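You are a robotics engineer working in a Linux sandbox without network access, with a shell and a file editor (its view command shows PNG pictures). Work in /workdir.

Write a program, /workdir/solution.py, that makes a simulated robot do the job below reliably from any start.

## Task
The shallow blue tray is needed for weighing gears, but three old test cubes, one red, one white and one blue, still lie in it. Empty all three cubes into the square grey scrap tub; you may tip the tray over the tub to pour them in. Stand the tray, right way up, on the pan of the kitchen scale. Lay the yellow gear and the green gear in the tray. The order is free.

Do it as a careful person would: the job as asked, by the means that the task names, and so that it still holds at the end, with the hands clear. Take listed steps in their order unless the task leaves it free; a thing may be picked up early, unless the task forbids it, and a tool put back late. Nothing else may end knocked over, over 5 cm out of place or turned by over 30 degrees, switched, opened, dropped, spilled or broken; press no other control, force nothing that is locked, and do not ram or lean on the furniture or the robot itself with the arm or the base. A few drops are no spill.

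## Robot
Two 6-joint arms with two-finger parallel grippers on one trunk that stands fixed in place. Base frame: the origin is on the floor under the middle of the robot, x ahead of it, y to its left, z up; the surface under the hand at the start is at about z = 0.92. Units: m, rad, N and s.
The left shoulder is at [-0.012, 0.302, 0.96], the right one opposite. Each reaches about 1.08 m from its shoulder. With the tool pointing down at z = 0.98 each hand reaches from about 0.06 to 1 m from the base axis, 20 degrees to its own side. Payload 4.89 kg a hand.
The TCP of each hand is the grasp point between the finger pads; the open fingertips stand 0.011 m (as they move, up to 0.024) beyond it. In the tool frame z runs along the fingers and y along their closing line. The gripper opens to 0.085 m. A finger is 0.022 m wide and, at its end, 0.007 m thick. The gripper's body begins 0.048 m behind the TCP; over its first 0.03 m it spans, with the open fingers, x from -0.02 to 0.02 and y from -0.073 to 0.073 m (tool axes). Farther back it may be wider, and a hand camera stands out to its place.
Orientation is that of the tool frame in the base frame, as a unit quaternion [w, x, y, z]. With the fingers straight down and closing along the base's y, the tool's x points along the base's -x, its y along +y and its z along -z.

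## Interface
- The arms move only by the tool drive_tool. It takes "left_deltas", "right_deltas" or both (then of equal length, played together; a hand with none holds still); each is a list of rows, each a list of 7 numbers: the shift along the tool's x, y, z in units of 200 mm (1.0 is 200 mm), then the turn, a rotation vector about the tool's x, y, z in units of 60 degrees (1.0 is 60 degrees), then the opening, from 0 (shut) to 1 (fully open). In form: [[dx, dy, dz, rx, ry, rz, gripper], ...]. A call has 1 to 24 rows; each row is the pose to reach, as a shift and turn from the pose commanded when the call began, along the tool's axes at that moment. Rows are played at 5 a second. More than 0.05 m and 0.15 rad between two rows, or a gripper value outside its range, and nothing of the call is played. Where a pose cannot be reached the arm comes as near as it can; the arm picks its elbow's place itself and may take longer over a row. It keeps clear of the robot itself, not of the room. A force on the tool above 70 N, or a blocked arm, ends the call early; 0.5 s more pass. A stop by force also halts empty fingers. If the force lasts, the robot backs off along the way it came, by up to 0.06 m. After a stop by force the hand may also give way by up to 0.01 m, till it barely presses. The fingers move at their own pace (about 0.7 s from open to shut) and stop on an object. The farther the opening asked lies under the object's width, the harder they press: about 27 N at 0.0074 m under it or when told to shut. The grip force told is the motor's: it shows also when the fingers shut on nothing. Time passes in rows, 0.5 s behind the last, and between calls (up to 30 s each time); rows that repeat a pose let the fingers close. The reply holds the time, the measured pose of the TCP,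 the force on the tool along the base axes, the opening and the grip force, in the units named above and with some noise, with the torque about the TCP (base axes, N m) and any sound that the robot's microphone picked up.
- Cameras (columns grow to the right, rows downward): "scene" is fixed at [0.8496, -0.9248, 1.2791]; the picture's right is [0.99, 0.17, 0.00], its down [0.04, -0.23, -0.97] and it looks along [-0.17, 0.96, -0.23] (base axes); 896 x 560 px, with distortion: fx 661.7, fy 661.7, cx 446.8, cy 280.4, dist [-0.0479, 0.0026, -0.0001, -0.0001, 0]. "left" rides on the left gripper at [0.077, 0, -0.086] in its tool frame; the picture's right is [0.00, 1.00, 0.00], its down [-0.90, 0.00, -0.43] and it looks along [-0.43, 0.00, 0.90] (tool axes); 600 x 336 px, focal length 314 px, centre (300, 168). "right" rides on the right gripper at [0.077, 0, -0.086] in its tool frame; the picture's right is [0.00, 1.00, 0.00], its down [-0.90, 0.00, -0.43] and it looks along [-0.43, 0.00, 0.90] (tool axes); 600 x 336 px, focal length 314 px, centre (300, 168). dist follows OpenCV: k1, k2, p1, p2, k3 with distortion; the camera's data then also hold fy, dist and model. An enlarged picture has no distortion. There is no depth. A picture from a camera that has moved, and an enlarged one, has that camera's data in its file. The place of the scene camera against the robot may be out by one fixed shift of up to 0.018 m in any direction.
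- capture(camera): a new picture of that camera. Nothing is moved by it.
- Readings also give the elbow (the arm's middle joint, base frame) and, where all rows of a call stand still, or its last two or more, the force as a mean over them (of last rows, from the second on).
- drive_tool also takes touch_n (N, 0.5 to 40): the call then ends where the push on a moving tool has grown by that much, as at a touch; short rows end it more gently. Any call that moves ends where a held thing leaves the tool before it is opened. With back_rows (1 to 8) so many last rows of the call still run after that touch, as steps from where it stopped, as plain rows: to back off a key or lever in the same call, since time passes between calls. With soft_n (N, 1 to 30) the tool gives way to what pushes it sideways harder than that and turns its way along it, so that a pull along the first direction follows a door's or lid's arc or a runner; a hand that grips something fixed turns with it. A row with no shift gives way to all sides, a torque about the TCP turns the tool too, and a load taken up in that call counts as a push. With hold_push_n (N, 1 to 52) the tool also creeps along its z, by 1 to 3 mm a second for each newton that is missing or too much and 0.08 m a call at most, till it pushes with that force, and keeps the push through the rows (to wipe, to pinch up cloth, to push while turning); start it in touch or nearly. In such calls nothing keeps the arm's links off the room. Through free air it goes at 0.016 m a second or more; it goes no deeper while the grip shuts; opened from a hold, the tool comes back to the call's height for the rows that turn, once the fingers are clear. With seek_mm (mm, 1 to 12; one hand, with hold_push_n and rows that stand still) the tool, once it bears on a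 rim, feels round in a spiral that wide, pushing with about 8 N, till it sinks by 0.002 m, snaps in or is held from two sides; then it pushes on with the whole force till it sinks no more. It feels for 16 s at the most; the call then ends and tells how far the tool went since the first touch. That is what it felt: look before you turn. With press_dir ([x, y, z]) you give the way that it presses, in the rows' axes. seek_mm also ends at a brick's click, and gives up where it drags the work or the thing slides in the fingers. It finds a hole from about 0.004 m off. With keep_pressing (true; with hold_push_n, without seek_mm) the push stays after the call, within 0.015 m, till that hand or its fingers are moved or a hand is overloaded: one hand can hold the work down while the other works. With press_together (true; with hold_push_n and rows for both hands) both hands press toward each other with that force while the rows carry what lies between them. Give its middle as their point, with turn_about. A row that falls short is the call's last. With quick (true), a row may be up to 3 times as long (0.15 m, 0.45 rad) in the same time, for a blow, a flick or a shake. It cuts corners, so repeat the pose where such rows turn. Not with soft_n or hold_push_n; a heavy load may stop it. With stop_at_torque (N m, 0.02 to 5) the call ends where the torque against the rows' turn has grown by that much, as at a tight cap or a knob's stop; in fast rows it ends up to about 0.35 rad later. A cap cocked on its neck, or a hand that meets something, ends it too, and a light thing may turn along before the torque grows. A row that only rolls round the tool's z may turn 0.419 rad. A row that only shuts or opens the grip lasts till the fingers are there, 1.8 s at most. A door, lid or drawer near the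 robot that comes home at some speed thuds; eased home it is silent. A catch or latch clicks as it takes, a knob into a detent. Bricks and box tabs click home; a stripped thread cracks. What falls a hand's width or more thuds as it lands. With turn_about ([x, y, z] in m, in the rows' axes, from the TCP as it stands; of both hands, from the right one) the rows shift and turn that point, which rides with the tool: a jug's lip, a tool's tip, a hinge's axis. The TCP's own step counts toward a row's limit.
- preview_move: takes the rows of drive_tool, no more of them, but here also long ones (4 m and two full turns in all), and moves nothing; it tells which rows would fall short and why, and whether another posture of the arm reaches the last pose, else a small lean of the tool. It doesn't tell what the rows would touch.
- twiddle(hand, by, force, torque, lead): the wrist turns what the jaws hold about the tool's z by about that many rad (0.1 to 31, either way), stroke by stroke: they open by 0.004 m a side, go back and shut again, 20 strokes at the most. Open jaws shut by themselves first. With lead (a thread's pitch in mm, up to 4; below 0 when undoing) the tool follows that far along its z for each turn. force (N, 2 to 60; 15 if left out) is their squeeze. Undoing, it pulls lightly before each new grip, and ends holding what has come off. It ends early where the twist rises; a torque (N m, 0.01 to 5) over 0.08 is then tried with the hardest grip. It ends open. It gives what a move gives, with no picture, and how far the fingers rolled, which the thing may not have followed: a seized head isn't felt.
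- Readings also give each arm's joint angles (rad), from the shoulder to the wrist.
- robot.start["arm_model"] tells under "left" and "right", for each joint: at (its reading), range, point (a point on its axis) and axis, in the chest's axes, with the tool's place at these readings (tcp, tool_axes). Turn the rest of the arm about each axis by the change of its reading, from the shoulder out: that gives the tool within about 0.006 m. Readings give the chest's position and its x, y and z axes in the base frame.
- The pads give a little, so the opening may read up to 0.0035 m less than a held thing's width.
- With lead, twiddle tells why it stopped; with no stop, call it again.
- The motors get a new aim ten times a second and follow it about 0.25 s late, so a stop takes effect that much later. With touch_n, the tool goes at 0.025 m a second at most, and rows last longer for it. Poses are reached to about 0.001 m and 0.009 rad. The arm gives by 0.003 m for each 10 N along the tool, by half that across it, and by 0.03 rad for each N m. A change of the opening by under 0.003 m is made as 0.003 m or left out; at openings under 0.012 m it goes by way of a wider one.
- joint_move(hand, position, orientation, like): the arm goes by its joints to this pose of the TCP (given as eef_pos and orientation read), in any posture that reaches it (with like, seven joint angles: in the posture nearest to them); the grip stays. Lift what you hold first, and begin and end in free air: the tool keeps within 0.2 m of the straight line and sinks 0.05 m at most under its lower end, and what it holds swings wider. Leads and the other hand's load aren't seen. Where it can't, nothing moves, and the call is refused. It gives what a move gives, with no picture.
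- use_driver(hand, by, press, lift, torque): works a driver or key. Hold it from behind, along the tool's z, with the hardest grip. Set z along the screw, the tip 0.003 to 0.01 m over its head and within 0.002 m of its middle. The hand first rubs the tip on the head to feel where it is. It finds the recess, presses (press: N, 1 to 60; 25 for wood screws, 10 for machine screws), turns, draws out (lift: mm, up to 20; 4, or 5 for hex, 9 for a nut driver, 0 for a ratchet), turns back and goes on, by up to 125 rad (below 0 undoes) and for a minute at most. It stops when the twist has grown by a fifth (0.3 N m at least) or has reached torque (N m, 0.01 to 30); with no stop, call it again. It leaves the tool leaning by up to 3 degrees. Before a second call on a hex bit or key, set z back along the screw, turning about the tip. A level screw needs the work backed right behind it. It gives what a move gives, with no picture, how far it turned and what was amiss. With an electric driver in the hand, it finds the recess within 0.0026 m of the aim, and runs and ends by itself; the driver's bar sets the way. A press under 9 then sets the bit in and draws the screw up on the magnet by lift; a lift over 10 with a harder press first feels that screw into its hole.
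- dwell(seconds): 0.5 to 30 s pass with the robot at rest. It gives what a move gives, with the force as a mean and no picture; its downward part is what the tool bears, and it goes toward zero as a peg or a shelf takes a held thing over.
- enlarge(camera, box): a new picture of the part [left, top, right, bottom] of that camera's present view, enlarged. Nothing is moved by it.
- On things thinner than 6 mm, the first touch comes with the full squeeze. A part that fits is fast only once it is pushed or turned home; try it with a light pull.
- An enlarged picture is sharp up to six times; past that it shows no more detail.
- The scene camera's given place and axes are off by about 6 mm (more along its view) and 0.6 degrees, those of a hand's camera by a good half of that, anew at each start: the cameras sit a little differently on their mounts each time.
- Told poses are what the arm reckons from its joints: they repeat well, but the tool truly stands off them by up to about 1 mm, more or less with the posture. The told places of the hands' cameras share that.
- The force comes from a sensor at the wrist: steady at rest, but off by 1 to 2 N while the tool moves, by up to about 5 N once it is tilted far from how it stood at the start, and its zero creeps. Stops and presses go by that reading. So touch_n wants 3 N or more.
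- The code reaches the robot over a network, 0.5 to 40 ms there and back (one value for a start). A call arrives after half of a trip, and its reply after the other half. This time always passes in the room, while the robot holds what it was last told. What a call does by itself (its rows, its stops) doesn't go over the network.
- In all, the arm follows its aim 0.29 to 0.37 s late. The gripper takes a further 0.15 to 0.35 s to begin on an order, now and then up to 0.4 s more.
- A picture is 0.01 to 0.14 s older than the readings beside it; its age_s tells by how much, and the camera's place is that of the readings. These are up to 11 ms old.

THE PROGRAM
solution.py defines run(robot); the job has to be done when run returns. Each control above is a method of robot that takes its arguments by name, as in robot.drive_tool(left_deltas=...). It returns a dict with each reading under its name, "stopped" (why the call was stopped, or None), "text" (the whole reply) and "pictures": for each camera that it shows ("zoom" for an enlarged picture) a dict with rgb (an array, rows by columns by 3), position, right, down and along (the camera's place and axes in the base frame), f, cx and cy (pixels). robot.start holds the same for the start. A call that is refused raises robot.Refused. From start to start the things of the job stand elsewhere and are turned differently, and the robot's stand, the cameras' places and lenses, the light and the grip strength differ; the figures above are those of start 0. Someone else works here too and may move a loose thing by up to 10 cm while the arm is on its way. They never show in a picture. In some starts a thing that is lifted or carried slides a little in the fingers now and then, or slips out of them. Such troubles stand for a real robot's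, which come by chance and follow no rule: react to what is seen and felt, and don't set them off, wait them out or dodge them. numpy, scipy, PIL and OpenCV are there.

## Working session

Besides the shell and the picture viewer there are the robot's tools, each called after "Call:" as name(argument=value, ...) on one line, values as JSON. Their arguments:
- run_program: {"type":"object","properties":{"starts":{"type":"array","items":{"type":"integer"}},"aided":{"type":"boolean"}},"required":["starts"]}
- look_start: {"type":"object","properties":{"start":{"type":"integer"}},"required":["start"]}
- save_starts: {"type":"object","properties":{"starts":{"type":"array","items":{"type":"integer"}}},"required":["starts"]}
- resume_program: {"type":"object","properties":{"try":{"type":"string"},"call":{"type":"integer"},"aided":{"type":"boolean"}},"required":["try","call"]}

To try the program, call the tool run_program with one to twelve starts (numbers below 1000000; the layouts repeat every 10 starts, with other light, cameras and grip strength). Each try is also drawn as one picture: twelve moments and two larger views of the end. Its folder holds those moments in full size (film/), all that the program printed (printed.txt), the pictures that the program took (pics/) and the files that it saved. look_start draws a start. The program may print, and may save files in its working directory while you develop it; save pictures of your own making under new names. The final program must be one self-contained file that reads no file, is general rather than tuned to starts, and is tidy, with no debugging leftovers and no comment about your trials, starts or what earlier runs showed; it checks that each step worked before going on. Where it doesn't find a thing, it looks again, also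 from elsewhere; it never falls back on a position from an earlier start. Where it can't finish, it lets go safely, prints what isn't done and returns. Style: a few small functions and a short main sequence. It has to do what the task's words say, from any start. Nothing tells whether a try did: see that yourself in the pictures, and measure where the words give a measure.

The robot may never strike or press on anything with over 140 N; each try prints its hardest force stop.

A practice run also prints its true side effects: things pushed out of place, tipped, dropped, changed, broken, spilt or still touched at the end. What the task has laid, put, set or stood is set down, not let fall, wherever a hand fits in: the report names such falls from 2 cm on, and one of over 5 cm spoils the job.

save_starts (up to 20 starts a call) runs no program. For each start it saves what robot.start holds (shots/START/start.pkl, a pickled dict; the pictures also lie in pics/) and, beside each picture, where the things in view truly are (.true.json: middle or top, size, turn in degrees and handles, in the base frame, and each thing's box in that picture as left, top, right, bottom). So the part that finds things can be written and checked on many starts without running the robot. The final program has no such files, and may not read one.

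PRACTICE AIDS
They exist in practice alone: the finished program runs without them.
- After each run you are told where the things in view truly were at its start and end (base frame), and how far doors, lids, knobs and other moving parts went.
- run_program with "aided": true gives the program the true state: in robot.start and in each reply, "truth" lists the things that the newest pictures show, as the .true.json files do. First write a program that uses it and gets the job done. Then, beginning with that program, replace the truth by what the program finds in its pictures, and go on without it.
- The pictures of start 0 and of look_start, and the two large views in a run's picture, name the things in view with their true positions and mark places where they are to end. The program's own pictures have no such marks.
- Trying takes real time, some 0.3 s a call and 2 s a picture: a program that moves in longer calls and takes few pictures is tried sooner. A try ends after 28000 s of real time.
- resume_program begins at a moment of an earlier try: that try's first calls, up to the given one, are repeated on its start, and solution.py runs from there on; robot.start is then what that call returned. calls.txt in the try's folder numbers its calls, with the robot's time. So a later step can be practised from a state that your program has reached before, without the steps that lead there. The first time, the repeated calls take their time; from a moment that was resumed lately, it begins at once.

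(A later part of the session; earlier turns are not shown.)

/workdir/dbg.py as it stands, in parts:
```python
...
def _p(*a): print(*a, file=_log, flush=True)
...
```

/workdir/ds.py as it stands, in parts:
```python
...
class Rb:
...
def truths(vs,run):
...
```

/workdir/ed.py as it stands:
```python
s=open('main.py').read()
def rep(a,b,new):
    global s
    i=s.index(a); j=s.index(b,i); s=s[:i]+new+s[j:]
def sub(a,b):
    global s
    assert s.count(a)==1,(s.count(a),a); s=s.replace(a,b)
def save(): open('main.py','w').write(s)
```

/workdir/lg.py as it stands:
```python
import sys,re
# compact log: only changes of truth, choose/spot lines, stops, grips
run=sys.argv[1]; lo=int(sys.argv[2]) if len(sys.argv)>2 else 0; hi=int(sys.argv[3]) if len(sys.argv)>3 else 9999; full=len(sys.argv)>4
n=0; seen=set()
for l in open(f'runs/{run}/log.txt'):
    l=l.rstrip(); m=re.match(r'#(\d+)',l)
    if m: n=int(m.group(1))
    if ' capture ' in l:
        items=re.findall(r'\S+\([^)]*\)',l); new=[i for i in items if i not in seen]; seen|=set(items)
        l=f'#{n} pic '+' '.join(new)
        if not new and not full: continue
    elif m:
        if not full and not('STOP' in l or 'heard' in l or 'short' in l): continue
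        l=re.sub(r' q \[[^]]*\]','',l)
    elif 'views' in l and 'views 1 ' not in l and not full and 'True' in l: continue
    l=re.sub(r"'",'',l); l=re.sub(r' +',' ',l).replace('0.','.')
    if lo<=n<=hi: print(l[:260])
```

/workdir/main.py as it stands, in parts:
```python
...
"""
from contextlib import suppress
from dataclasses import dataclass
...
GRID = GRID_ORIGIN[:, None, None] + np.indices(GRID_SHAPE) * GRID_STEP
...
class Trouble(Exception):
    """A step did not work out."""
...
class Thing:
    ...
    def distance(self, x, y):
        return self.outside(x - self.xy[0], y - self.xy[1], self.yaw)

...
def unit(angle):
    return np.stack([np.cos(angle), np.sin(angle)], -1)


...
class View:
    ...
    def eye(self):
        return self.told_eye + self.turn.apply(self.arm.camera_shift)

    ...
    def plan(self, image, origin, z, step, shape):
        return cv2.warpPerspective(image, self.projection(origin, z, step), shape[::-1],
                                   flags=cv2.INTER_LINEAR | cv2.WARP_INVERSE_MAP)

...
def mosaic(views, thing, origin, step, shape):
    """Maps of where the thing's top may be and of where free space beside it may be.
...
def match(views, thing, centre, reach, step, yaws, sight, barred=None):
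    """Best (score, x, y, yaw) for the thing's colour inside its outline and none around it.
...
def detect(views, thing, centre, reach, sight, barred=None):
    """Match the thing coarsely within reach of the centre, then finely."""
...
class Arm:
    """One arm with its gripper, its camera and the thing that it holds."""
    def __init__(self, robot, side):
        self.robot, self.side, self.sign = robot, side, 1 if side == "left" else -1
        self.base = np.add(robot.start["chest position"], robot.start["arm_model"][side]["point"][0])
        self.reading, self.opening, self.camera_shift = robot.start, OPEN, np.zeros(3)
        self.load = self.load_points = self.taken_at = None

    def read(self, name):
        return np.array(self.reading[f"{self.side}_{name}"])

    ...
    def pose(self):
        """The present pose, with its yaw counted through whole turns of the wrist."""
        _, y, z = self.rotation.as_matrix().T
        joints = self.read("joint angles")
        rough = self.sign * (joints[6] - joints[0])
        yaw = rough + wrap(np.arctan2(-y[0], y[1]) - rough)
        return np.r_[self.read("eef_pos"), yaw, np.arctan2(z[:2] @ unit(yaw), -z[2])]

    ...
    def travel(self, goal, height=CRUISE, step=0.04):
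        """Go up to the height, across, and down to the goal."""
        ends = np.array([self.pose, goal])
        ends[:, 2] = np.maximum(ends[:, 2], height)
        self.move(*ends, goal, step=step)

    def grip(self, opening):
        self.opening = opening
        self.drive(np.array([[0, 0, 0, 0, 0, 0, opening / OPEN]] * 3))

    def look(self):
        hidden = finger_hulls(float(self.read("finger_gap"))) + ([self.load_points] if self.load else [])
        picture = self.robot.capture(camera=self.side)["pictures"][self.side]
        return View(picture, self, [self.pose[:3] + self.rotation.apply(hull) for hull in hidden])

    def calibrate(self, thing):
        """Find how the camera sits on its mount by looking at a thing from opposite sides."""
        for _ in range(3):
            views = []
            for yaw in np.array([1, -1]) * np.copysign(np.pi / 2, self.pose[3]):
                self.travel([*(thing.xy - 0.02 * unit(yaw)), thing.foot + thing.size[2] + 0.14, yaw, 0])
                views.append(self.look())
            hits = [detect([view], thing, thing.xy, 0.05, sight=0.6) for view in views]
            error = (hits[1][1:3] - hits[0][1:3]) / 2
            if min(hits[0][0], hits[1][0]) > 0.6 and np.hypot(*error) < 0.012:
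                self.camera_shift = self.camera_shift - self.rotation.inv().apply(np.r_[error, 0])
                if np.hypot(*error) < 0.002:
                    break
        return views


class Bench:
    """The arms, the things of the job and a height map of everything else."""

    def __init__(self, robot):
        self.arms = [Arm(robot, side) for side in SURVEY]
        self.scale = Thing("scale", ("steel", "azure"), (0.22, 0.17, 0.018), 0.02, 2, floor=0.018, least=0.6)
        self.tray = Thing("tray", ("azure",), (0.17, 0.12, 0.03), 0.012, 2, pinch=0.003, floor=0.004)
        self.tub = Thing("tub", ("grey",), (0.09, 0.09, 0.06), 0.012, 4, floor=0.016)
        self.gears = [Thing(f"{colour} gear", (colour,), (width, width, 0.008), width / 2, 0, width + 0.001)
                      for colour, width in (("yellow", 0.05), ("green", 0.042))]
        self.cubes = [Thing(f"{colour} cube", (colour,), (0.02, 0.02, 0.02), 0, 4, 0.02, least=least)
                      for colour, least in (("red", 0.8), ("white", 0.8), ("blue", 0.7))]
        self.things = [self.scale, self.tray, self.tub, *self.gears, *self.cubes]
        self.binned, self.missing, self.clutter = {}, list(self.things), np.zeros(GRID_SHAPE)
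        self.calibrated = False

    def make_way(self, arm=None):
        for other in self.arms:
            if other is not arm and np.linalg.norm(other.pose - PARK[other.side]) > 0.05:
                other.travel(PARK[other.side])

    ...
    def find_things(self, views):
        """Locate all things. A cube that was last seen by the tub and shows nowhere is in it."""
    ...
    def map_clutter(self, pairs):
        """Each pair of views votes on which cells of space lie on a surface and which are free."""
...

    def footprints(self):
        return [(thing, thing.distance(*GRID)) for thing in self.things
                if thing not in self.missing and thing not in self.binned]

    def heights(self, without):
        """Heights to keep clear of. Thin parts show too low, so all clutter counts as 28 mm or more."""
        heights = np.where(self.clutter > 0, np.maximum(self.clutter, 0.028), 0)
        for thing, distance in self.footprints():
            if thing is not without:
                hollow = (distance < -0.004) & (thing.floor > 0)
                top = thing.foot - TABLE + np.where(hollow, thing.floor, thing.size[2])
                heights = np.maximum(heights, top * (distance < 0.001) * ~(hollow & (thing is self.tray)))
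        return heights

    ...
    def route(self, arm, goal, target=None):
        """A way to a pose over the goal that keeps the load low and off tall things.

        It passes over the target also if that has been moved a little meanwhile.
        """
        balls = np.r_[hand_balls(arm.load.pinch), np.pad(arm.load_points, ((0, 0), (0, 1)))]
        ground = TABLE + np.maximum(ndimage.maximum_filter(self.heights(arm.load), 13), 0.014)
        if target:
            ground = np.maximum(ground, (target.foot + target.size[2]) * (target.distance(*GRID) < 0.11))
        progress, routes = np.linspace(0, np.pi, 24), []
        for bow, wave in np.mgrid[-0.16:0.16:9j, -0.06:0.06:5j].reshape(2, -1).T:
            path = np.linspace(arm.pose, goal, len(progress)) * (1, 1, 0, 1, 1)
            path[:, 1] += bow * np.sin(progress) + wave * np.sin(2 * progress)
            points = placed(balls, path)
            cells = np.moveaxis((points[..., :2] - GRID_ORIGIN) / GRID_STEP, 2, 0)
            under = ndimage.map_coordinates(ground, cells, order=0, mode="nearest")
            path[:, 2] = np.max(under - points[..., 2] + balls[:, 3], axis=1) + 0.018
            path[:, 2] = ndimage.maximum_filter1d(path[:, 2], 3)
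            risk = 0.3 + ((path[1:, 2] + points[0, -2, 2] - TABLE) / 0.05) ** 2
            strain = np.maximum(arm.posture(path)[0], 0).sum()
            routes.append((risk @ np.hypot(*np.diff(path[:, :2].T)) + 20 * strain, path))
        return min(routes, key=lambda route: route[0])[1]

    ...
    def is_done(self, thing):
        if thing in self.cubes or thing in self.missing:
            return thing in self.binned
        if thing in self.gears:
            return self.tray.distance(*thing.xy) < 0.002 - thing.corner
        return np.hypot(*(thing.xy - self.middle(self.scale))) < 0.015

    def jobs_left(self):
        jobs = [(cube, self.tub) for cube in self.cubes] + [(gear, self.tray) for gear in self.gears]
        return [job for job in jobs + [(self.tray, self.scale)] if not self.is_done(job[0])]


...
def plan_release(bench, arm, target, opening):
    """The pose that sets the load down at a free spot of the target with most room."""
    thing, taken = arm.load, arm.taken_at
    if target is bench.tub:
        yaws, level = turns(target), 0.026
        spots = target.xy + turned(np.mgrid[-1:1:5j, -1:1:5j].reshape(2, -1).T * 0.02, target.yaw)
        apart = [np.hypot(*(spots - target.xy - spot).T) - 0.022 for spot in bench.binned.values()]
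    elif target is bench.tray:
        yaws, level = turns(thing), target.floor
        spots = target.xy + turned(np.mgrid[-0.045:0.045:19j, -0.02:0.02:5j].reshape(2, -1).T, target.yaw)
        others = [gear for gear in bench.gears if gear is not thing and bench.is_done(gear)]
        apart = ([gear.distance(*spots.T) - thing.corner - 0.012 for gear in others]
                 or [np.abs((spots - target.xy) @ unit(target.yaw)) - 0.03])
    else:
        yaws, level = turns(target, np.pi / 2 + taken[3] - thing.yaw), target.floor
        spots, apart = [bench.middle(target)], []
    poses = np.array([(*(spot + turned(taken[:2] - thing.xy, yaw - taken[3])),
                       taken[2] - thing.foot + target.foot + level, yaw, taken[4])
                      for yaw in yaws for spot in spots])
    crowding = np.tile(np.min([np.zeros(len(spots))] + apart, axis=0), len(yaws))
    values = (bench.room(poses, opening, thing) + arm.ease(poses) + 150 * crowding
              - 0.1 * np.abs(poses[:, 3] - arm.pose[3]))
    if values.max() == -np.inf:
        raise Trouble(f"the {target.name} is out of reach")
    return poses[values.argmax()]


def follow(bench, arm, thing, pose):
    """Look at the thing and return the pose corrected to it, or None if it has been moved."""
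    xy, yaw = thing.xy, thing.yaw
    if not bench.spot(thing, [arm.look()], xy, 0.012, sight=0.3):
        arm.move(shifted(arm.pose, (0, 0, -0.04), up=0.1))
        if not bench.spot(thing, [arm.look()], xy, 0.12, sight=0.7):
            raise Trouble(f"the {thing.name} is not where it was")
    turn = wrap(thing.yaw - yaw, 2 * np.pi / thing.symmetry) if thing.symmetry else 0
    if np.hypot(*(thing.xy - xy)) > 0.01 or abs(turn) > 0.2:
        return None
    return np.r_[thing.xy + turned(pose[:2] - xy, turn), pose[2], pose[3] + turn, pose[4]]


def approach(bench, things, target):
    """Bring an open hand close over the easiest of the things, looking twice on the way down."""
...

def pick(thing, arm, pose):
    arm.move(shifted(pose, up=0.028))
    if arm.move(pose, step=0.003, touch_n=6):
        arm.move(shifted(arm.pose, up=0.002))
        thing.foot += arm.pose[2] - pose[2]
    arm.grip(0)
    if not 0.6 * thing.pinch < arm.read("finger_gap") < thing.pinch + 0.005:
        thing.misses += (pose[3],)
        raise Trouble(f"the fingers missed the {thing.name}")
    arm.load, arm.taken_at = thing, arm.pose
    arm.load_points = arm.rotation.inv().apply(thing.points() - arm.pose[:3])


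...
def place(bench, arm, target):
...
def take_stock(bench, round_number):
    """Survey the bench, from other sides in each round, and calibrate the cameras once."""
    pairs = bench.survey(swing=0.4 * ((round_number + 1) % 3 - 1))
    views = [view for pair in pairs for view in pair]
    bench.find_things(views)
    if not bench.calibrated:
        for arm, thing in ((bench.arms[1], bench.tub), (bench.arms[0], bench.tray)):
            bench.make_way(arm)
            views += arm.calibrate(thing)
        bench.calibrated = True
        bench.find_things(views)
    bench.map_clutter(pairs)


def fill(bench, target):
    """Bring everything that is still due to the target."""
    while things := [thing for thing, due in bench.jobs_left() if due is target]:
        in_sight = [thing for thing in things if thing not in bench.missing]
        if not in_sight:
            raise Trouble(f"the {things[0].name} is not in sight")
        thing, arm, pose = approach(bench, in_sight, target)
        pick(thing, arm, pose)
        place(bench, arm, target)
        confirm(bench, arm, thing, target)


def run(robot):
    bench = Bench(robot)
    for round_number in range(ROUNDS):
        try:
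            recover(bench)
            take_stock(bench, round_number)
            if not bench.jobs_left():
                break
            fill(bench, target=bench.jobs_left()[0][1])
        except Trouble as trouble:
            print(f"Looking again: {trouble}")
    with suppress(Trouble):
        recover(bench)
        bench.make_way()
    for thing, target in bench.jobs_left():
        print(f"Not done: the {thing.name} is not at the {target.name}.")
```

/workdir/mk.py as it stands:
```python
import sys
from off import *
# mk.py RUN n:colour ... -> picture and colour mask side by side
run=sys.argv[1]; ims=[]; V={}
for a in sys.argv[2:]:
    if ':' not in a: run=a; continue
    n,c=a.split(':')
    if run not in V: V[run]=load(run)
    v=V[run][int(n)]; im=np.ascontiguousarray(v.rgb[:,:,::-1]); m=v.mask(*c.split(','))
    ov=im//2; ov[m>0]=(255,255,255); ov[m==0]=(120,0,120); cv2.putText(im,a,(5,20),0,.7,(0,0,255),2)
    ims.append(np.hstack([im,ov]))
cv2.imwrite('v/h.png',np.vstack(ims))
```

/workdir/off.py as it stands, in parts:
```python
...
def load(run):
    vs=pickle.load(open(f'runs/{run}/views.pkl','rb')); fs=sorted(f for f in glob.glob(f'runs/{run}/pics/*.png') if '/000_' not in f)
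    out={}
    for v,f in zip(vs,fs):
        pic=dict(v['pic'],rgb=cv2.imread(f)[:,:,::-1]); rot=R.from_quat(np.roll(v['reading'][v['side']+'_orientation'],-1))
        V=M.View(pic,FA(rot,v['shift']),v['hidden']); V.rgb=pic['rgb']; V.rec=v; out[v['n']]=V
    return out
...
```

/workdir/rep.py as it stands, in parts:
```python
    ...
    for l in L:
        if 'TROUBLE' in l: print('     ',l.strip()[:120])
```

Call:
run_program(starts=[20,27,26,24], aided=true)

```text
start 20: the program ran to its end; ended at 401 s after 253 calls; force stops 0; side effects: none; picture: runs/009_start20/film.png
truly, at the start (base frame, m): test cube middle [0.565, -0.185, 0.934], turned -90.0 degrees; scrap tub middle [0.503, 0.004, 0.95], turned 157.0 degrees; test cube middle [0.515, -0.23, 0.934], turned -90.0 degrees; test cube middle [0.565, -0.275, 0.934], turned -90.0 degrees; parts tray middle [0.54, -0.23, 0.935], turned -90.0 degrees; kitchen scale pan top [0.808, 0.2, 0.938], turned -88.0 degrees; gear middle [0.875, -0.083, 0.928], turned -19.0 degrees; parts tray top [0.54, -0.23, 0.924], turned -90.0 degrees; gear middle [1.068, -0.216, 0.928], turned 69.0 degrees; support scrap middle [0.492, 0.011, 0.93], turned 169.0 degrees; support scrap middle [0.527, 0.015, 0.93], turned 149.0 degrees; support scrap middle [0.504, -0.023, 0.93], turned -171.0 degrees; kitchen scale tare button middle [0.706, 0.142, 0.939], slid to -0.0 (shut 0.0, open 0.002); hex key middle [0.7, 0.025, 0.922], turned -20.0 degrees; sanding block middle [0.72, -0.26, 0.935], turned -5.0 degrees; desiccant cup middle [0.78, -0.045, 0.958], turned -90.0 degrees
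truly, at the end (base frame, m): scrap tub middle [0.503, 0.004, 0.95], turned 157.0 degrees; parts tray middle [0.81, 0.2, 0.953], turned -88.0 degrees; kitchen scale pan top [0.808, 0.2, 0.938], turned -88.0 degrees; gear middle [0.805, 0.229, 0.95], turned 14.0 degrees; parts tray top [0.81, 0.2, 0.942], turned -88.0 degrees; gear middle [0.811, 0.169, 0.95], turned 121.0 degrees
truly, parts that move: kitchen scale tare button slides from 0 (shut) to 2 (open) mm: -0 at the start, -0 to -0 on the way, -0 at the end; dryer start key slides from 0 (shut) to 2 (open) mm: -0 at the start, -0 to -0 on the way, -0 at the end; filament dryer lid turns from 0 (shut) to 100 (open) degrees: -0 at the start, -0 to -0 on the way, -0 at the end; dryer heat dial turns from -90 (shut) to 90 (open) degrees: -90 at the start, -90 to -90 on the way, -90 at the end

start 27: the program ran to its end; ended at 1019 s after 628 calls; force stops 0; side effects: none; picture: runs/009_start27/film.png
truly, at the start (base frame, m): test cube middle [0.515, -0.135, 0.934], turned -90.0 degrees; scrap tub middle [0.487, 0.124, 0.95], turned -2.0 degrees; test cube middle [0.465, -0.18, 0.934], turned -90.0 degrees; test cube middle [0.515, -0.225, 0.934], turned -90.0 degrees; parts tray middle [0.49, -0.18, 0.935], turned -90.0 degrees; kitchen scale pan top [0.758, 0.25, 0.938], turned -88.0 degrees; gear middle [0.997, -0.177, 0.928], turned -161.0 degrees; parts tray top [0.49, -0.18, 0.924], turned -90.0 degrees; gear middle [0.892, -0.063, 0.928], turned -62.0 degrees; support scrap middle [0.469, 0.105, 0.93], turned -10.0 degrees; support scrap middle [0.5, 0.122, 0.93], turned 10.0 degrees; support scrap middle [0.476, 0.148, 0.93], turned 30.0 degrees; kitchen scale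 tare button middle [0.656, 0.192, 0.939], slid to -0.0 (shut 0.0, open 0.002); hex key middle [0.65, 0.075, 0.922], turned -20.0 degrees; sanding block middle [0.67, -0.21, 0.935], turned -5.0 degrees; printed block middle [0.68, -0.11, 0.935], turned -96.0 degrees
truly, at the end (base frame, m): test cube middle [0.515, 0.155, 0.934], turned 92.0 degrees; scrap tub middle [0.487, 0.124, 0.95], turned -2.0 degrees; test cube middle [0.499, 0.115, 0.946], turned -111.0 degrees; test cube middle [0.469, 0.124, 0.934], turned -26.0 degrees; parts tray middle [0.76, 0.246, 0.953], turned -88.0 degrees; kitchen scale pan top [0.758, 0.25, 0.938], turned -88.0 degrees; gear middle [0.764, 0.213, 0.95], turned 160.0 degrees; parts tray top [0.76, 0.246, 0.942], turned -88.0 degrees; gear middle [0.759, 0.274, 0.95], turned -103.0 degrees
truly, parts that move: kitchen scale tare button slides from 0 (shut) to 2 (open) mm: -0 at the start, -0 to -0 on the way, -0 at the end; dryer start key slides from 0 (shut) to 2 (open) mm: -0 at the start, -0 to -0 on the way, -0 at the end; filament dryer lid turns from 0 (shut) to 100 (open) degrees: -0 at the start, -0 to -0 on the way, -0 at the end
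Looking again: the tray is not where it was
Looking again: the tray is not where it was
Looking again: the tray is not where it was
Looking again: the tray is not where it was
Looking again: the tray is not where it was
Looking again: the tray is not where it was
Looking again: the tray is not where it was
Looking again: the tray is not where it was

start 26: the program ran to its end; ended at 456 s after 285 calls; force stops 0; side effects: gear was let fall 4 cm into its place; picture: runs/009_start26/film.png
truly, at the start (base frame, m): test cube middle [0.565, -0.135, 0.934], turned -90.0 degrees; scrap tub middle [0.593, 0.277, 0.95], turned -17.0 degrees; test cube middle [0.515, -0.18, 0.934], turned -90.0 degrees; test cube middle [0.565, -0.225, 0.934], turned -90.0 degrees; parts tray middle [0.54, -0.18, 0.935], turned -90.0 degrees; kitchen scale pan top [0.808, 0.251, 0.938], turned -88.0 degrees; gear middle [0.857, -0.216, 0.928], turned 8.0 degrees; parts tray top [0.54, -0.18, 0.924], turned -90.0 degrees; gear middle [0.94, -0.046, 0.928], turned 54.0 degrees; support scrap middle [0.57, 0.263, 0.93], turned -25.0 degrees; support scrap middle [0.605, 0.272, 0.93], turned -5.0 degrees; support scrap middle [0.589, 0.303, 0.93], turned 15.0 degrees; sanding block middle [0.72, -0.21, 0.935], turned -5.0 degrees; kitchen scale tare button middle [0.706, 0.192, 0.939], slid to -0.0 (shut 0.0, open 0.002); printed block middle [0.73, -0.11, 0.935], turned -96.0 degrees; hex key middle [0.7, 0.075, 0.922], turned -20.0 degrees
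truly, at the end (base frame, m): test cube middle [0.621, 0.296, 0.934], turned -151.0 degrees; scrap tub middle [0.593, 0.277, 0.95], turned -17.0 degrees; test cube middle [0.584, 0.286, 0.934], turned -95.0 degrees; parts tray middle [0.808, 0.254, 0.953], turned -88.0 degrees; kitchen scale pan top [0.808, 0.251, 0.938], turned -88.0 degrees; gear middle [0.834, 0.21, 0.95], turned -16.0 degrees; parts tray top [0.808, 0.254, 0.942], turned -88.0 degrees; gear middle [0.787, 0.269, 0.95], turned 17.0 degrees
truly, parts that move: kitchen scale tare button slides from 0 (shut) to 2 (open) mm: -0 at the start, -0 to -0 on the way, -0 at the end; dryer start key slides from 0 (shut) to 2 (open) mm: -0 at the start, -0 to -0 on the way, -0 at the end; dryer heat dial turns from -90 (shut) to 90 (open) degrees: -90 at the start, -90 to -90 on the way, -90 at the end; filament dryer lid turns from 0 (shut) to 100 (open) degrees: -0 at the start, -0 to -0 on the way, -0 at the end
Looking again: the yellow gear slipped out of the fingers

start 24: the program ran to its end; ended at 454 s after 288 calls; force stops 0; side effects: none; picture: runs/009_start24/film.png
truly, at the start (base frame, m): test cube middle [0.565, -0.135, 0.934], turned -90.0 degrees; scrap tub middle [0.474, 0.254, 0.95], turned -22.0 degrees; test cube middle [0.515, -0.18, 0.934], turned -90.0 degrees; test cube middle [0.565, -0.225, 0.934], turned -90.0 degrees; parts tray middle [0.54, -0.18, 0.935], turned -90.0 degrees; kitchen scale pan top [0.808, 0.25, 0.938], turned -88.0 degrees; gear middle [0.84, -0.226, 0.928], turned -72.0 degrees; parts tray top [0.54, -0.18, 0.924], turned -90.0 degrees; gear middle [1.041, -0.122, 0.928], turned 74.0 degrees; support scrap middle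 [0.45, 0.242, 0.93], turned -30.0 degrees; support scrap middle [0.485, 0.247, 0.93], turned -10.0 degrees; support scrap middle [0.472, 0.28, 0.93], turned 10.0 degrees; sanding block middle [0.72, -0.21, 0.935], turned -5.0 degrees
truly, at the end (base frame, m): scrap tub middle [0.474, 0.254, 0.95], turned -22.0 degrees; test cube middle [0.45, 0.263, 0.954], turned -111.0 degrees; parts tray middle [0.809, 0.249, 0.953], turned -89.0 degrees; kitchen scale pan top [0.808, 0.25, 0.938], turned -88.0 degrees; gear middle [0.809, 0.219, 0.95], turned -62.0 degrees; parts tray top [0.809, 0.249, 0.942], turned -89.0 degrees; gear middle [0.817, 0.282, 0.95], turned 87.0 degrees; support scrap middle [0.473, 0.283, 0.93], turned 6.0 degrees
truly, parts that move: kitchen scale tare button slides from 0 (shut) to 2 (open) mm: -0 at the start, -0 to -0 on the way, -0 at the end; dryer start key slides from 0 (shut) to 2 (open) mm: -0 at the start, -0 to -0 on the way, -0 at the end; filament dryer lid turns from 0 (shut) to 100 (open) degrees: -0 at the start, -0 to -0 on the way, -0 at the end; dryer heat dial turns from -90 (shut) to 90 (open) degrees: -90 at the start, -90 to -90 on the way, -90 at the end
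Looking again: the red cube slipped out of the fingers
```

```bash
cd /workdir && python3 rep.py 009 | uniq | cut -c1-220; python3 lg.py 009_start27 40 215 | cut -c1-170 | grep -v "cube.*views 1\|verify tub\|spot tub" | head -48; echo; python3 lg.py 009_start26 130 200 | cut -c1-200 | head -24
```

```text
start20 grasps 6 err 3 F 3 low sca*.73 tub*.78 gre*.78 blu.74 vtra.70 vsca.60 sca.68 | cubes [(9, 14), (23, 14), (16, 24)] tray [ 2  0 15] gears [(30, 0), (30, 0)]
start24 grasps 7 err 3 F 2 low sca*.72 blu.68 vtub.74 tub.68 vsca.63 sca.70 | cubes [(27, 14), (25, 34), (20, 26)] tray [ 1 -1 15] gears [(30, 0), (30, 0)]
      TROUBLE the red cube slipped out of the fingers
start26 grasps 6 err 3 F 2 low sca*.76 vtra.68 vsca.46 sca.75 | cubes [(28, 14), (33, 14), (12, 14)] tray [ 0  3 15] gears [(30, 0), (30, 0)]
      TROUBLE the yellow gear slipped out of the fingers
start27 grasps 14 err 4 F 3 low sca*.74 blu*.78 blu.71 vtub.72 vtra.42 tra.75 vsca.55 sca.71 | cubes [(18, 14), (41, 14), (15, 26)] tray [ 2 -4 15] gears [(30, 0), (30, 0)]
      TROUBLE the tray is not where it was
 calib left [.0017 .003 . ] [.88 .91 .9 .88]
 calib right [-.002 -.002 -. ] [.69 .74 .73 .71 .7 .74]
 grasp blue cube right [ .467 -.18 .954 -.036 . ] open .038 room -.4 ease [-.01]
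 release [ .498 .126 .976 -.028 -. ] room -1.25
 route mm [48 48 48 48 48 48 47 78 78 78 78 78] bow [ 0 -4 -5]
#66 pic cube(.496,.125,1.008,-92)
#73 pic cube(.497,.126,.946,-92)
 grasp white cube right [ .517 -.225 .954 -.046 . ] open .038 room -1.29 ease [-.01]
 release [ .468 .126 .976 -.035 -.002] room -1.48
 route mm [48 48 48 48 48 41 41 63 78 78 78 78] bow [ 5 0 -5]
#83 pic cube(.464,.127,1.008,-92)
#90 pic cube(.469,.124,.934,-26,TILT90)
#94 pic cube(.48,-.187,.934,-93)
#96 pic cube(.476,-.194,.934,-93)
 grasp red cube right [ .48 -.193 .954 -.071 . ] open .038 room -.13 ease [-.01]
 release [.49 .145 .976 1.553 .002] room -1.54
 route mm [32 32 48 48 48 48 48 78 78 78 78 78] bow [ 0 -4 -5]
#106 pic cube(.49,.142,1.007,-1)
#109 t185.9 r rows8 g.00 touch [.4902, .1456, .9849] gap .0199 F [.4, .1, 2.0] STOP:stopped in row 6 (right hand): the force on the tool changed by as much as was asked; 
#113 pic cube(.515,.155,.934,92,TILT90) cube(.499,.115,.946,-111)
 spot green gear True .95 [ .891 -.063] err [-1. .] views 1 foot .92
 spot green gear True .91 [ .892 -.061] err [. 2.] views 1 foot .92
 grasp green gear right [ .891 -.063 .946 1.222 .2 ] open .061 room -.18 ease [-.28]
 release [ .489 -.152 .95 .698 .2 ] room -.4
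 route mm [45 46 46 46 48 48 48 48 48 48 48 48] bow [0 0 0]
#153 pic gear.044(.49,-.152,.976,-93)
 verify tray .44
 TROUBLE the tray is not where it was
 route mm [48 48 48 48 48 48 48 48 48 46 46 46] bow [0 0 0]
#157 t261.3 r rows10 g.00 touch [.8916, -.0636, .9458] gap .0427 F [.4, .0, .7] STOP:stopped in row 10 (right hand): the force on the tool changed by as much as was asked
#161 pic gear.044(.891,-.063,.928,-63)
 spot green gear True .94 [ .891 -.063] err [. .] views 1 foot .92
 spot green gear True .91 [ .891 -.061] err [. 2.] views 1 foot .92
 grasp green gear right [ .891 -.063 .946 1.222 .2 ] open .061 room -.15 ease [-.28]
 release [ .489 -.152 .951 .698 .195] room -.39
 route mm [45 46 46 46 52 52 52 52 48 48 48 48] bow [0 0 0]
#199 pic gear.044(.489,-.151,.976,-94)
 verify tray .45
 TROUBLE the tray is not where it was
 route mm [48 48 48 48 51 52 52 52 48 46 46 46] bow [0 0 0]
#203 t337.8 r rows10 g.00 touch [.8901, -.0633, .9466] gap .0425 F [.2, -.4, .8] STOP:stopped in row 10 (right hand): the force on the tool changed by as much as was aske
#207 pic gear.044(.89,-.063,.928,-64)

 spot yellow gear True .94 [ .858 -.217] err [ 1. -1.] views 1 foot .92
 spot yellow gear True .94 [ .857 -.216] err [. .] views 1 foot .92
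 grasp yellow gear right [ .857 -.216 .943 -.698 . ] open .069 room -.21 ease [-.09]
 release [ .54 -.209 .947 -.698 -.001] room -.6
 route mm [32 48 48 48 48 48 48 48 48 48 48 48] bow [0 0 0]
#155 t268.6 r rows24 g.00 [.5534, -.2097, .9909] gap .0 F [-.4, -.4, .5] STOP:stopped in row 24 (right hand): the held thing left the tool; the commanded pose is now the measured one stopped in row 24
 TROUBLE the yellow gear slipped out of the fingers
#159 pic gear.052(.565,-.225,.932,-18)
 spot green gear True .92 [ .94 -.046] err [-. .] views 1 foot .92
 spot green gear True .91 [ .94 -.047] err [-. -1.] views 1 foot .92
 grasp green gear right [ .937 -.048 .947 .524 .3 ] open .061 room -.32 ease [-inf]
 release [ .516 -.165 .951 . .3 ] room -.44
 route mm [32 46 46 46 48 48 48 48 48 48 48 48] bow [-2 -3 -2]
#197 pic gear.044(.519,-.164,.977,15,TILT3)
 verify tray .68
#200 t336.1 r rows12 g.00 touch [.516, -.1644, .9511] gap .0428 F [-.3, -.5, 1.1] STOP:stopped in row 11 (right hand): the force on the tool changed by as much as was asked; the commanded pose now lie
```

```bash
cd /workdir && grep "spot tray" runs/009_start27/log.txt | head -12 | cut -c1-110; python3 - <<'E'
import pickle
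print([v['n'] for v in pickle.load(open('/workdir/runs/009_start27/views.pkl','rb'))][14:22])
E
python3 mk.py 009_start27 153:azure 46:azure 3:azure
```

```text
   spot tray True 0.87 [ 0.489 -0.177] err [-1.  3.] views 14 foot 0.92
   spot tray True 0.87 [ 0.489 -0.177] err [-1.  3.] views 14 foot 0.92
   spot tray True 0.83 [ 0.491 -0.181] err [ 1. -1.] views 18 foot 0.92
   spot tray True 0.84 [ 0.491 -0.181] err [ 1. -1.] views 18 foot 0.92
   spot tray True 0.9 [ 0.491 -0.181] err [ 1. -1.] views 14 foot 0.92
   spot tray True 0.9 [ 0.491 -0.181] err [ 1. -1.] views 14 foot 0.92
   spot tray True 0.89 [ 0.491 -0.181] err [ 1. -1.] views 14 foot 0.92
   spot tray True 0.89 [ 0.491 -0.181] err [ 1. -1.] views 14 foot 0.92
   spot tray True 0.9 [ 0.491 -0.181] err [ 1. -1.] views 14 foot 0.92
   spot tray True 0.9 [ 0.491 -0.181] err [ 1. -1.] views 14 foot 0.92
   spot tray True 0.9 [ 0.491 -0.181] err [ 1. -1.] views 14 foot 0.92
   spot tray True 0.9 [ 0.491 -0.181] err [ 1. -1.] views 14 foot 0.92
[32, 35, 37, 40, 43, 46, 48, 51]
```

View /workdir/v/h.png

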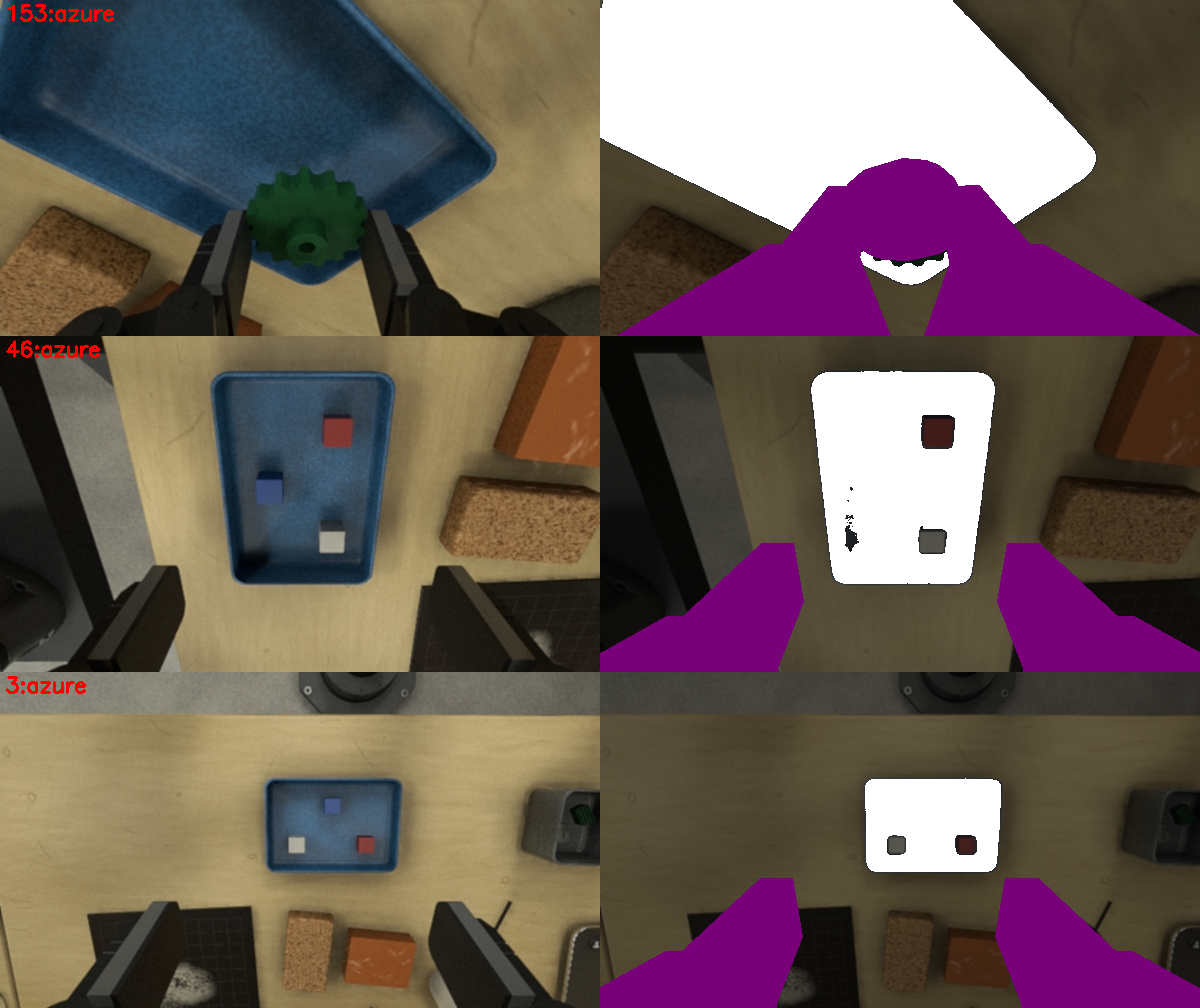

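```bash
cd /workdir && cat > q.py <<'E'
from ds import *
ims=[]; V=load('009_start27'); B=M.Bench(Rb()); th=B.tray; th.xy=np.array([.49,-.18]); th.yaw=np.pi/2
for n in (153,46,48,3):
    v=V[n]; o=th.xy-.11; st=.0007; sh=(314,314); d=th.distance(*(o[:,None,None]+np.indices(sh)*st))
    im=v.plan(v.rgb,o,.95,st,sh)[:,:,::-1].copy(); im[np.abs(d)<.0004]=(0,0,255)
    m,_=M.mosaic([v],th,o,st,sh); a=np.dstack([m[1]*127+128]*3).astype(np.uint8); a[np.abs(d)<.0004]=(0,0,255)
    ims.append(np.vstack([im,a])); print(n,v.focal,v.eye.round(3),M.detect([v],th,th.xy,.012,.3).round(3))
cv2.imwrite('v/h.png',np.hstack(ims))
print([t for t in V[3].rec['truth'] if 'tray' in t['name']])
E
python3 q.py
```

```text
153 313.8 [ 0.422 -0.212  1.063] [ 0.604  0.491 -0.171  1.673]
46 313.8 [ 0.489 -0.08   1.176] [ 0.737  0.49  -0.18   1.577]
48 313.8 [ 0.487 -0.081  1.176] [ 0.73  0.49 -0.18  1.56]
3 313.8 [ 0.426 -0.22   1.353] [ 0.877  0.489 -0.177  1.577]
[{'name': 'parts tray', 'centre': [0.49, -0.18, 0.935], 'size': [0.17, 0.12, 0.03], 'yaw': -90.0, 'tilt': 0, 'foot_top_z': [0.92, 0.95]}, {'name': 'parts tray', 'top': [0.49, -0.18, 0.924], 'size': [0.164, 0.114], 'yaw': -90.0}]
```

View /workdir/v/h.png

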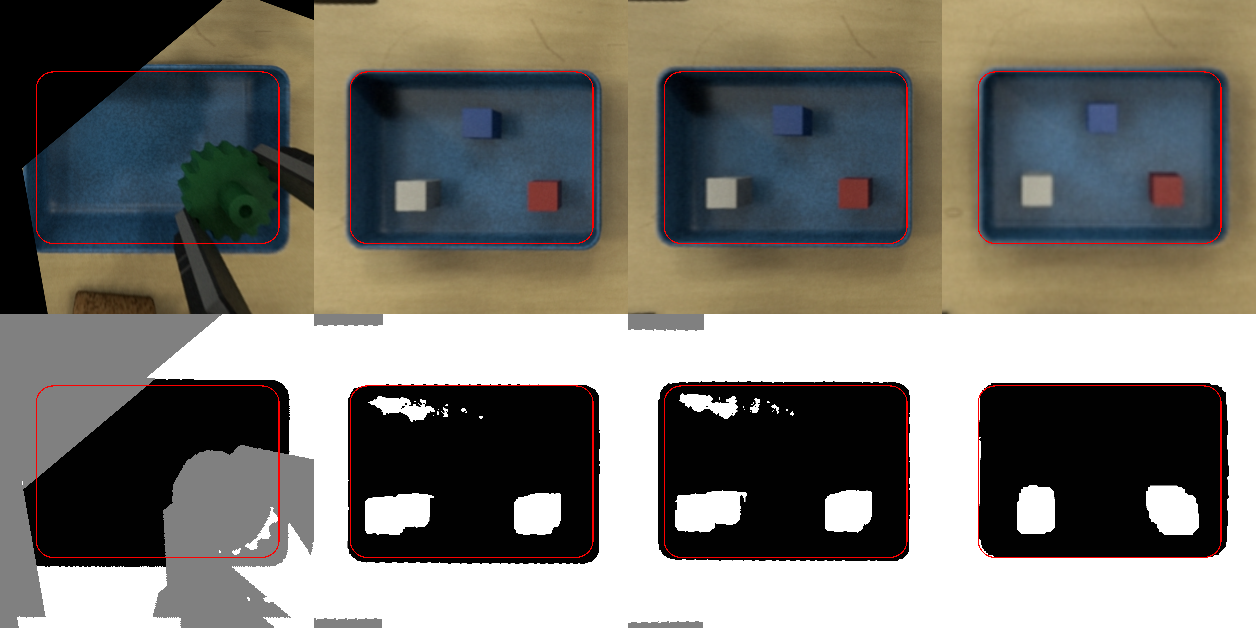

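```bash
cd /workdir && python3 - <<'E'
import os; os.chdir('/workdir')
exec(open('ed.py').read())
rep('    def calibrate(self','class Bench','''    def look_from_both_sides(self, thing):
        views = []
        for yaw in np.array([1, -1]) * np.copysign(np.pi / 2, self.pose[3]):
            self.travel([*(thing.xy - 0.02 * unit(yaw)), thing.foot + thing.size[2] + 0.14, yaw, 0])
            views.append(self.look())
        return views

    def calibrate(self, thing, views):
        """Shift the camera on its mount till opposite views agree on the thing's size and place."""
        rough, fits = [detect([view], thing, thing.xy, 0.05, sight=0.6) for view in views], []
        for depth in np.linspace(-0.016, 0.016, 17):
            self.camera_shift = np.array([0, 0, depth])
            hits = np.array([match([view], thing, xy, 0.012, 0.001, [yaw], sight=0.6)
                             for view, (_, *xy, yaw) in zip(views, rough)])
            fits.append((hits[:, 0].mean(), *(hits[0, 1:3] - hits[1, 1:3]) / 2, -depth))
        score, *shift = max(fits)
        self.calibrated = score > thing.least and np.hypot(*shift[:2]) < 0.015
        self.camera_shift = views[1].turn.inv().apply(shift) * self.calibrated


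''')
sub('''self.load = self.load_points = self.taken_at = None
''','''self.load = self.load_points = self.taken_at = None
        self.calibrated = False
''')
sub('''        self.calibrated = False

    def make_way''','''
    def make_way''')
rep('    if not bench.calibrated:','    bench.map_clutter(pairs)','''    for arm, thing in ((bench.arms[1], bench.tub), (bench.arms[0], bench.tray)):
        if not arm.calibrated:
            bench.make_way(arm)
            views += arm.look_from_both_sides(thing)
            arm.calibrate(thing, views[-2:])
            bench.find_things(views)
''')
save()
E
cat > t8.py <<'E'
# new calibration on recorded views -> close-look errors and scores
from ds import *
import re
def job(run):
    V=load(run); vs=list(V.values()); B=M.Bench(Rb()); N={t.name:t for t in B.things}; T=truths(vs[:14],run); out=[]; sh={}
    for arm,th in ((B.arms[1],B.tub),(B.arms[0],B.tray)):
        cv=[v for v in vs[14:28] if v.rec['side']==arm.side and abs(v.rec['reading'][arm.side+'_eef_pos'][2]-1.06-th.size[2])<.003][:2]
        for v in cv: v.arm=arm
        th.xy=np.array(T[th.name][:2])+.003; arm.calibrate(th,cv); sh[arm.side]=arm.camera_shift
    for l in open(f'runs/{run}/log.txt'):
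        if m:=re.match(r'#(\d+) capture',l): n=int(m.group(1))
        if m:=re.match(r'   spot (.*?) True ([\d.]+) \[\s*(\S+)\s+(\S+)\s*\] err \[\s*(\S+)\s+(\S+)\s*\] views 1 foot (\S+)',l):
            th=N[m.group(1)]; sc,x,y,ex,ey,th.foot=map(float,m.groups()[1:]); v=V[n]
            if max(abs(ex),abs(ey))>10: continue
            r=[]
            for s in (v.rec['shift'],sh[v.rec['side']]):
                v.arm.camera_shift=s; h=M.detect([v],th,(x+.002,y-.002),.012,.3); r+=[h[0],np.hypot((h[1]-x)*1e3+ex,(h[2]-y)*1e3+ey)]
            out.append((th.name.split()[-1]+' '+v.rec['side'],*r))
    print(run[2:],*[(s*1e3).round().astype(int) for s in sh.values()],end='; ',flush=True)
    return out
runs=[d[5:] for p in sys.argv[1:] for d in sorted(glob.glob(f'runs/{p}*'))]
with mp.Pool(2) as p: D=sum(p.map(job,runs,1),[])
print()
for key in sorted({r[0] for r in D}):
    a=np.array([r[1:] for r in D if r[0]==key]); print(key,len(a),'score old/new',*[np.percentile(a[:,i],[0,10,50]).round(2) for i in (0,2)],'err old/new',*[np.percentile(a[:,i],[50,90,100]).round(1) for i in (1,3)])
E
time python3 t8.py 007 008
```

```text
7_start3 [-2  2 -2] [-4  3 -2]; 7_start1 [3 2 0] [-2  4 -2]; 7_start4 [ 6 -1 -6] [ 2 -2 -6]; 7_start5 [-1  1 -8] [ 2  2 -8]; 7_start6 [ 2  2 -6] [-1  0  4]; 7_start7 [-1  3 -6] [ 2 -3 -6]; 7_start8 [-1  0  0] [-2 -2  0]; 7_start9 [ 1  3 -4] [-3  1 -4]; 8_start20 [ 1  3 -6] [-1  3 -8]; 8_start21 [ 0 -3 -6] [4 0 0]; 8_start22 [-3 -2 -6] [-6  0  4]; 8_start23 [ 4 -2  0] [  2  -4 -10]; 8_start24 [ 2  7 -6] [-2 -4 -6]; 8_start25 [-3 -3 -4] [-2  1  2]; 8_start26 [-4  0 -2] [  6  -2 -10]; 8_start27 [ 4  3 -4] [-6 -2 10]; 8_start28 [2 0 0] [-7  1  2]; 8_start29 [-3  3 -2] [1 3 2]; 
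cube left 17 score old/new [0.81 0.93 0.96] [0.86 0.95 0.97] err old/new [1.  2.1 2.8] [1.  1.8 2. ]
cube right 149 score old/new [0.64 0.9  0.96] [0.65 0.92 0.97] err old/new [1.2 3.  3.3] [1.  2.  3.2]
gear left 9 score old/new [0.76 0.83 0.87] [0.81 0.87 0.9 ] err old/new [2.  2.4 3. ] [1.3 2.3 2.3]
gear right 89 score old/new [0.8  0.86 0.91] [0.86 0.89 0.92] err old/new [1.  2.2 4.3] [1.  1.8 2.4]
scale left 22 score old/new [0.62 0.65 0.71] [0.65 0.71 0.74] err old/new [2.1 6.8 8.8] [1.6 3.  3.7]
scale right 2 score old/new [0.67 0.67 0.71] [0.66 0.67 0.7 ] err old/new [3.3 3.6 3.6] [3.9 4.2 4.2]
tray left 57 score old/new [0.8  0.84 0.89] [0.85 0.86 0.91] err old/new [2.1 5.  8.9] [1.7 4.1 5.1]
tray right 50 score old/new [0.66 0.82 0.9 ] [0.68 0.94 0.96] err old/new [1.5 3.3 6. ] [1.  1.8 6.1]
tub left 10 score old/new [0.76 0.8  0.85] [0.81 0.84 0.89] err old/new [1.3 2.2 3.1] [1.3 1.6 2. ]
tub right 67 score old/new [0.66 0.77 0.86] [0.73 0.82 0.91] err old/new [1.1 3.2 9.5] [1.  3.5 7.4]
real	0m52.915s
user	1m42.134s
sys	0m2.018s
```

```bash
cd /workdir && python3 - <<'E'
import os; os.chdir('/workdir')
exec(open('ed.py').read())
sub("balls[:, 3], axis=1) + 0.018","balls[:, 3], axis=1) + 0.015")
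sub("if np.hypot(*(thing.xy - xy)) > 0.01 or","if np.hypot(*(thing.xy - xy)) > 0.007 or")
sub('''        others = [gear for gear in bench.gears if gear is not thing and bench.is_done(gear)]
        apart = ([gear.distance(*spots.T) - thing.corner - 0.012 for gear in others]
                 or [np.abs((spots - target.xy) @ unit(target.yaw)) - 0.03])
''','''        others = [other for other in bench.in_sight(bench.gears + bench.cubes)
                  if other is not thing and target.distance(*other.xy) < 0]
        apart = ([other.distance(*spots.T) - thing.corner - 0.012 for other in others]
                 or [np.abs((spots - target.xy) @ unit(target.yaw)) - 0.03])
''')
rep("    def footprints(self):","    def heights(",'''    def in_sight(self, things):
        return [thing for thing in things if thing not in self.missing and thing not in self.binned]

    def footprints(self):
        return [(thing, thing.distance(*GRID)) for thing in self.in_sight(self.things)]

''')
rep("    while things := [","        pick(thing, arm, pose)",'''    while things := [thing for thing, due in bench.jobs_left() if due is target]:
        if not bench.in_sight(things):
            raise Trouble(f"the {things[0].name} is not in sight")
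        thing, arm, pose = approach(bench, bench.in_sight(things), target)
''')
sub('''    bench = Bench(robot)
''','''    bench, attempts = Bench(robot), Counter()
''')
sub('''            fill(bench, target=bench.jobs_left()[0][1])
''','''            target = min((due for _, due in bench.jobs_left()), key=lambda due: attempts[due] // 4)
            attempts[target] += 1
            fill(bench, target)
''')
sub("from contextlib","from collections import Counter\nfrom contextlib")
save()
E
cat > drop.py <<'E'

# ---- practice harness: lets things go on purpose / shifts the belief about a target ----
_plan = {}
_move, _place, _run2 = Arm.move, place, run
def _mv(s, *goals, **k):
    if len(goals) == 24 and s.load and s.load.name in _plan:
        n = _plan.pop(s.load.name); _p('   FORCED DROP', s.load.name, n)
        _move(s, *goals[:n], **k); s.opening = s.load.pinch + 0.014
        load, s.load = s.load, None
        _move(s, *goals[n:n + 3], **k); s.load = load; s.grip(0)
        return _move(s, *goals[n + 3:], **k)
    return _move(s, *goals, **k)
Arm.move = _mv
def place(bench, arm, target):
    if 'move ' + target.name in _plan:
        d = _plan.pop('move ' + target.name); _p('   FORCED MOVE', target.name, d.round(3)); target.xy = target.xy + d
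    _place(bench, arm, target)
def run(robot):
    rng = np.random.default_rng(int(robot.start['pictures']['left']['rgb'].sum()))
    for name in (rng.choice(['red cube', 'white cube', 'white cube', 'blue cube']), rng.choice(['yellow gear', 'green gear']), 'tray'):
        _plan[str(name)] = int(rng.integers(5, 21))
    _plan['move ' + rng.choice(['tub', 'tray'])] = unit(rng.uniform(0, 6.3)) * rng.uniform(0.02, 0.09)
    _run2(robot)
E
sed -i "s/if 'TROUBLE' in l:/if 'TROUBLE' in l or 'FORCED' in l:/" rep.py
cat main.py dbg.py drop.py > solution.py; python3 -c "import solution" && rm -f log.txt
```

```text
(no output)
```

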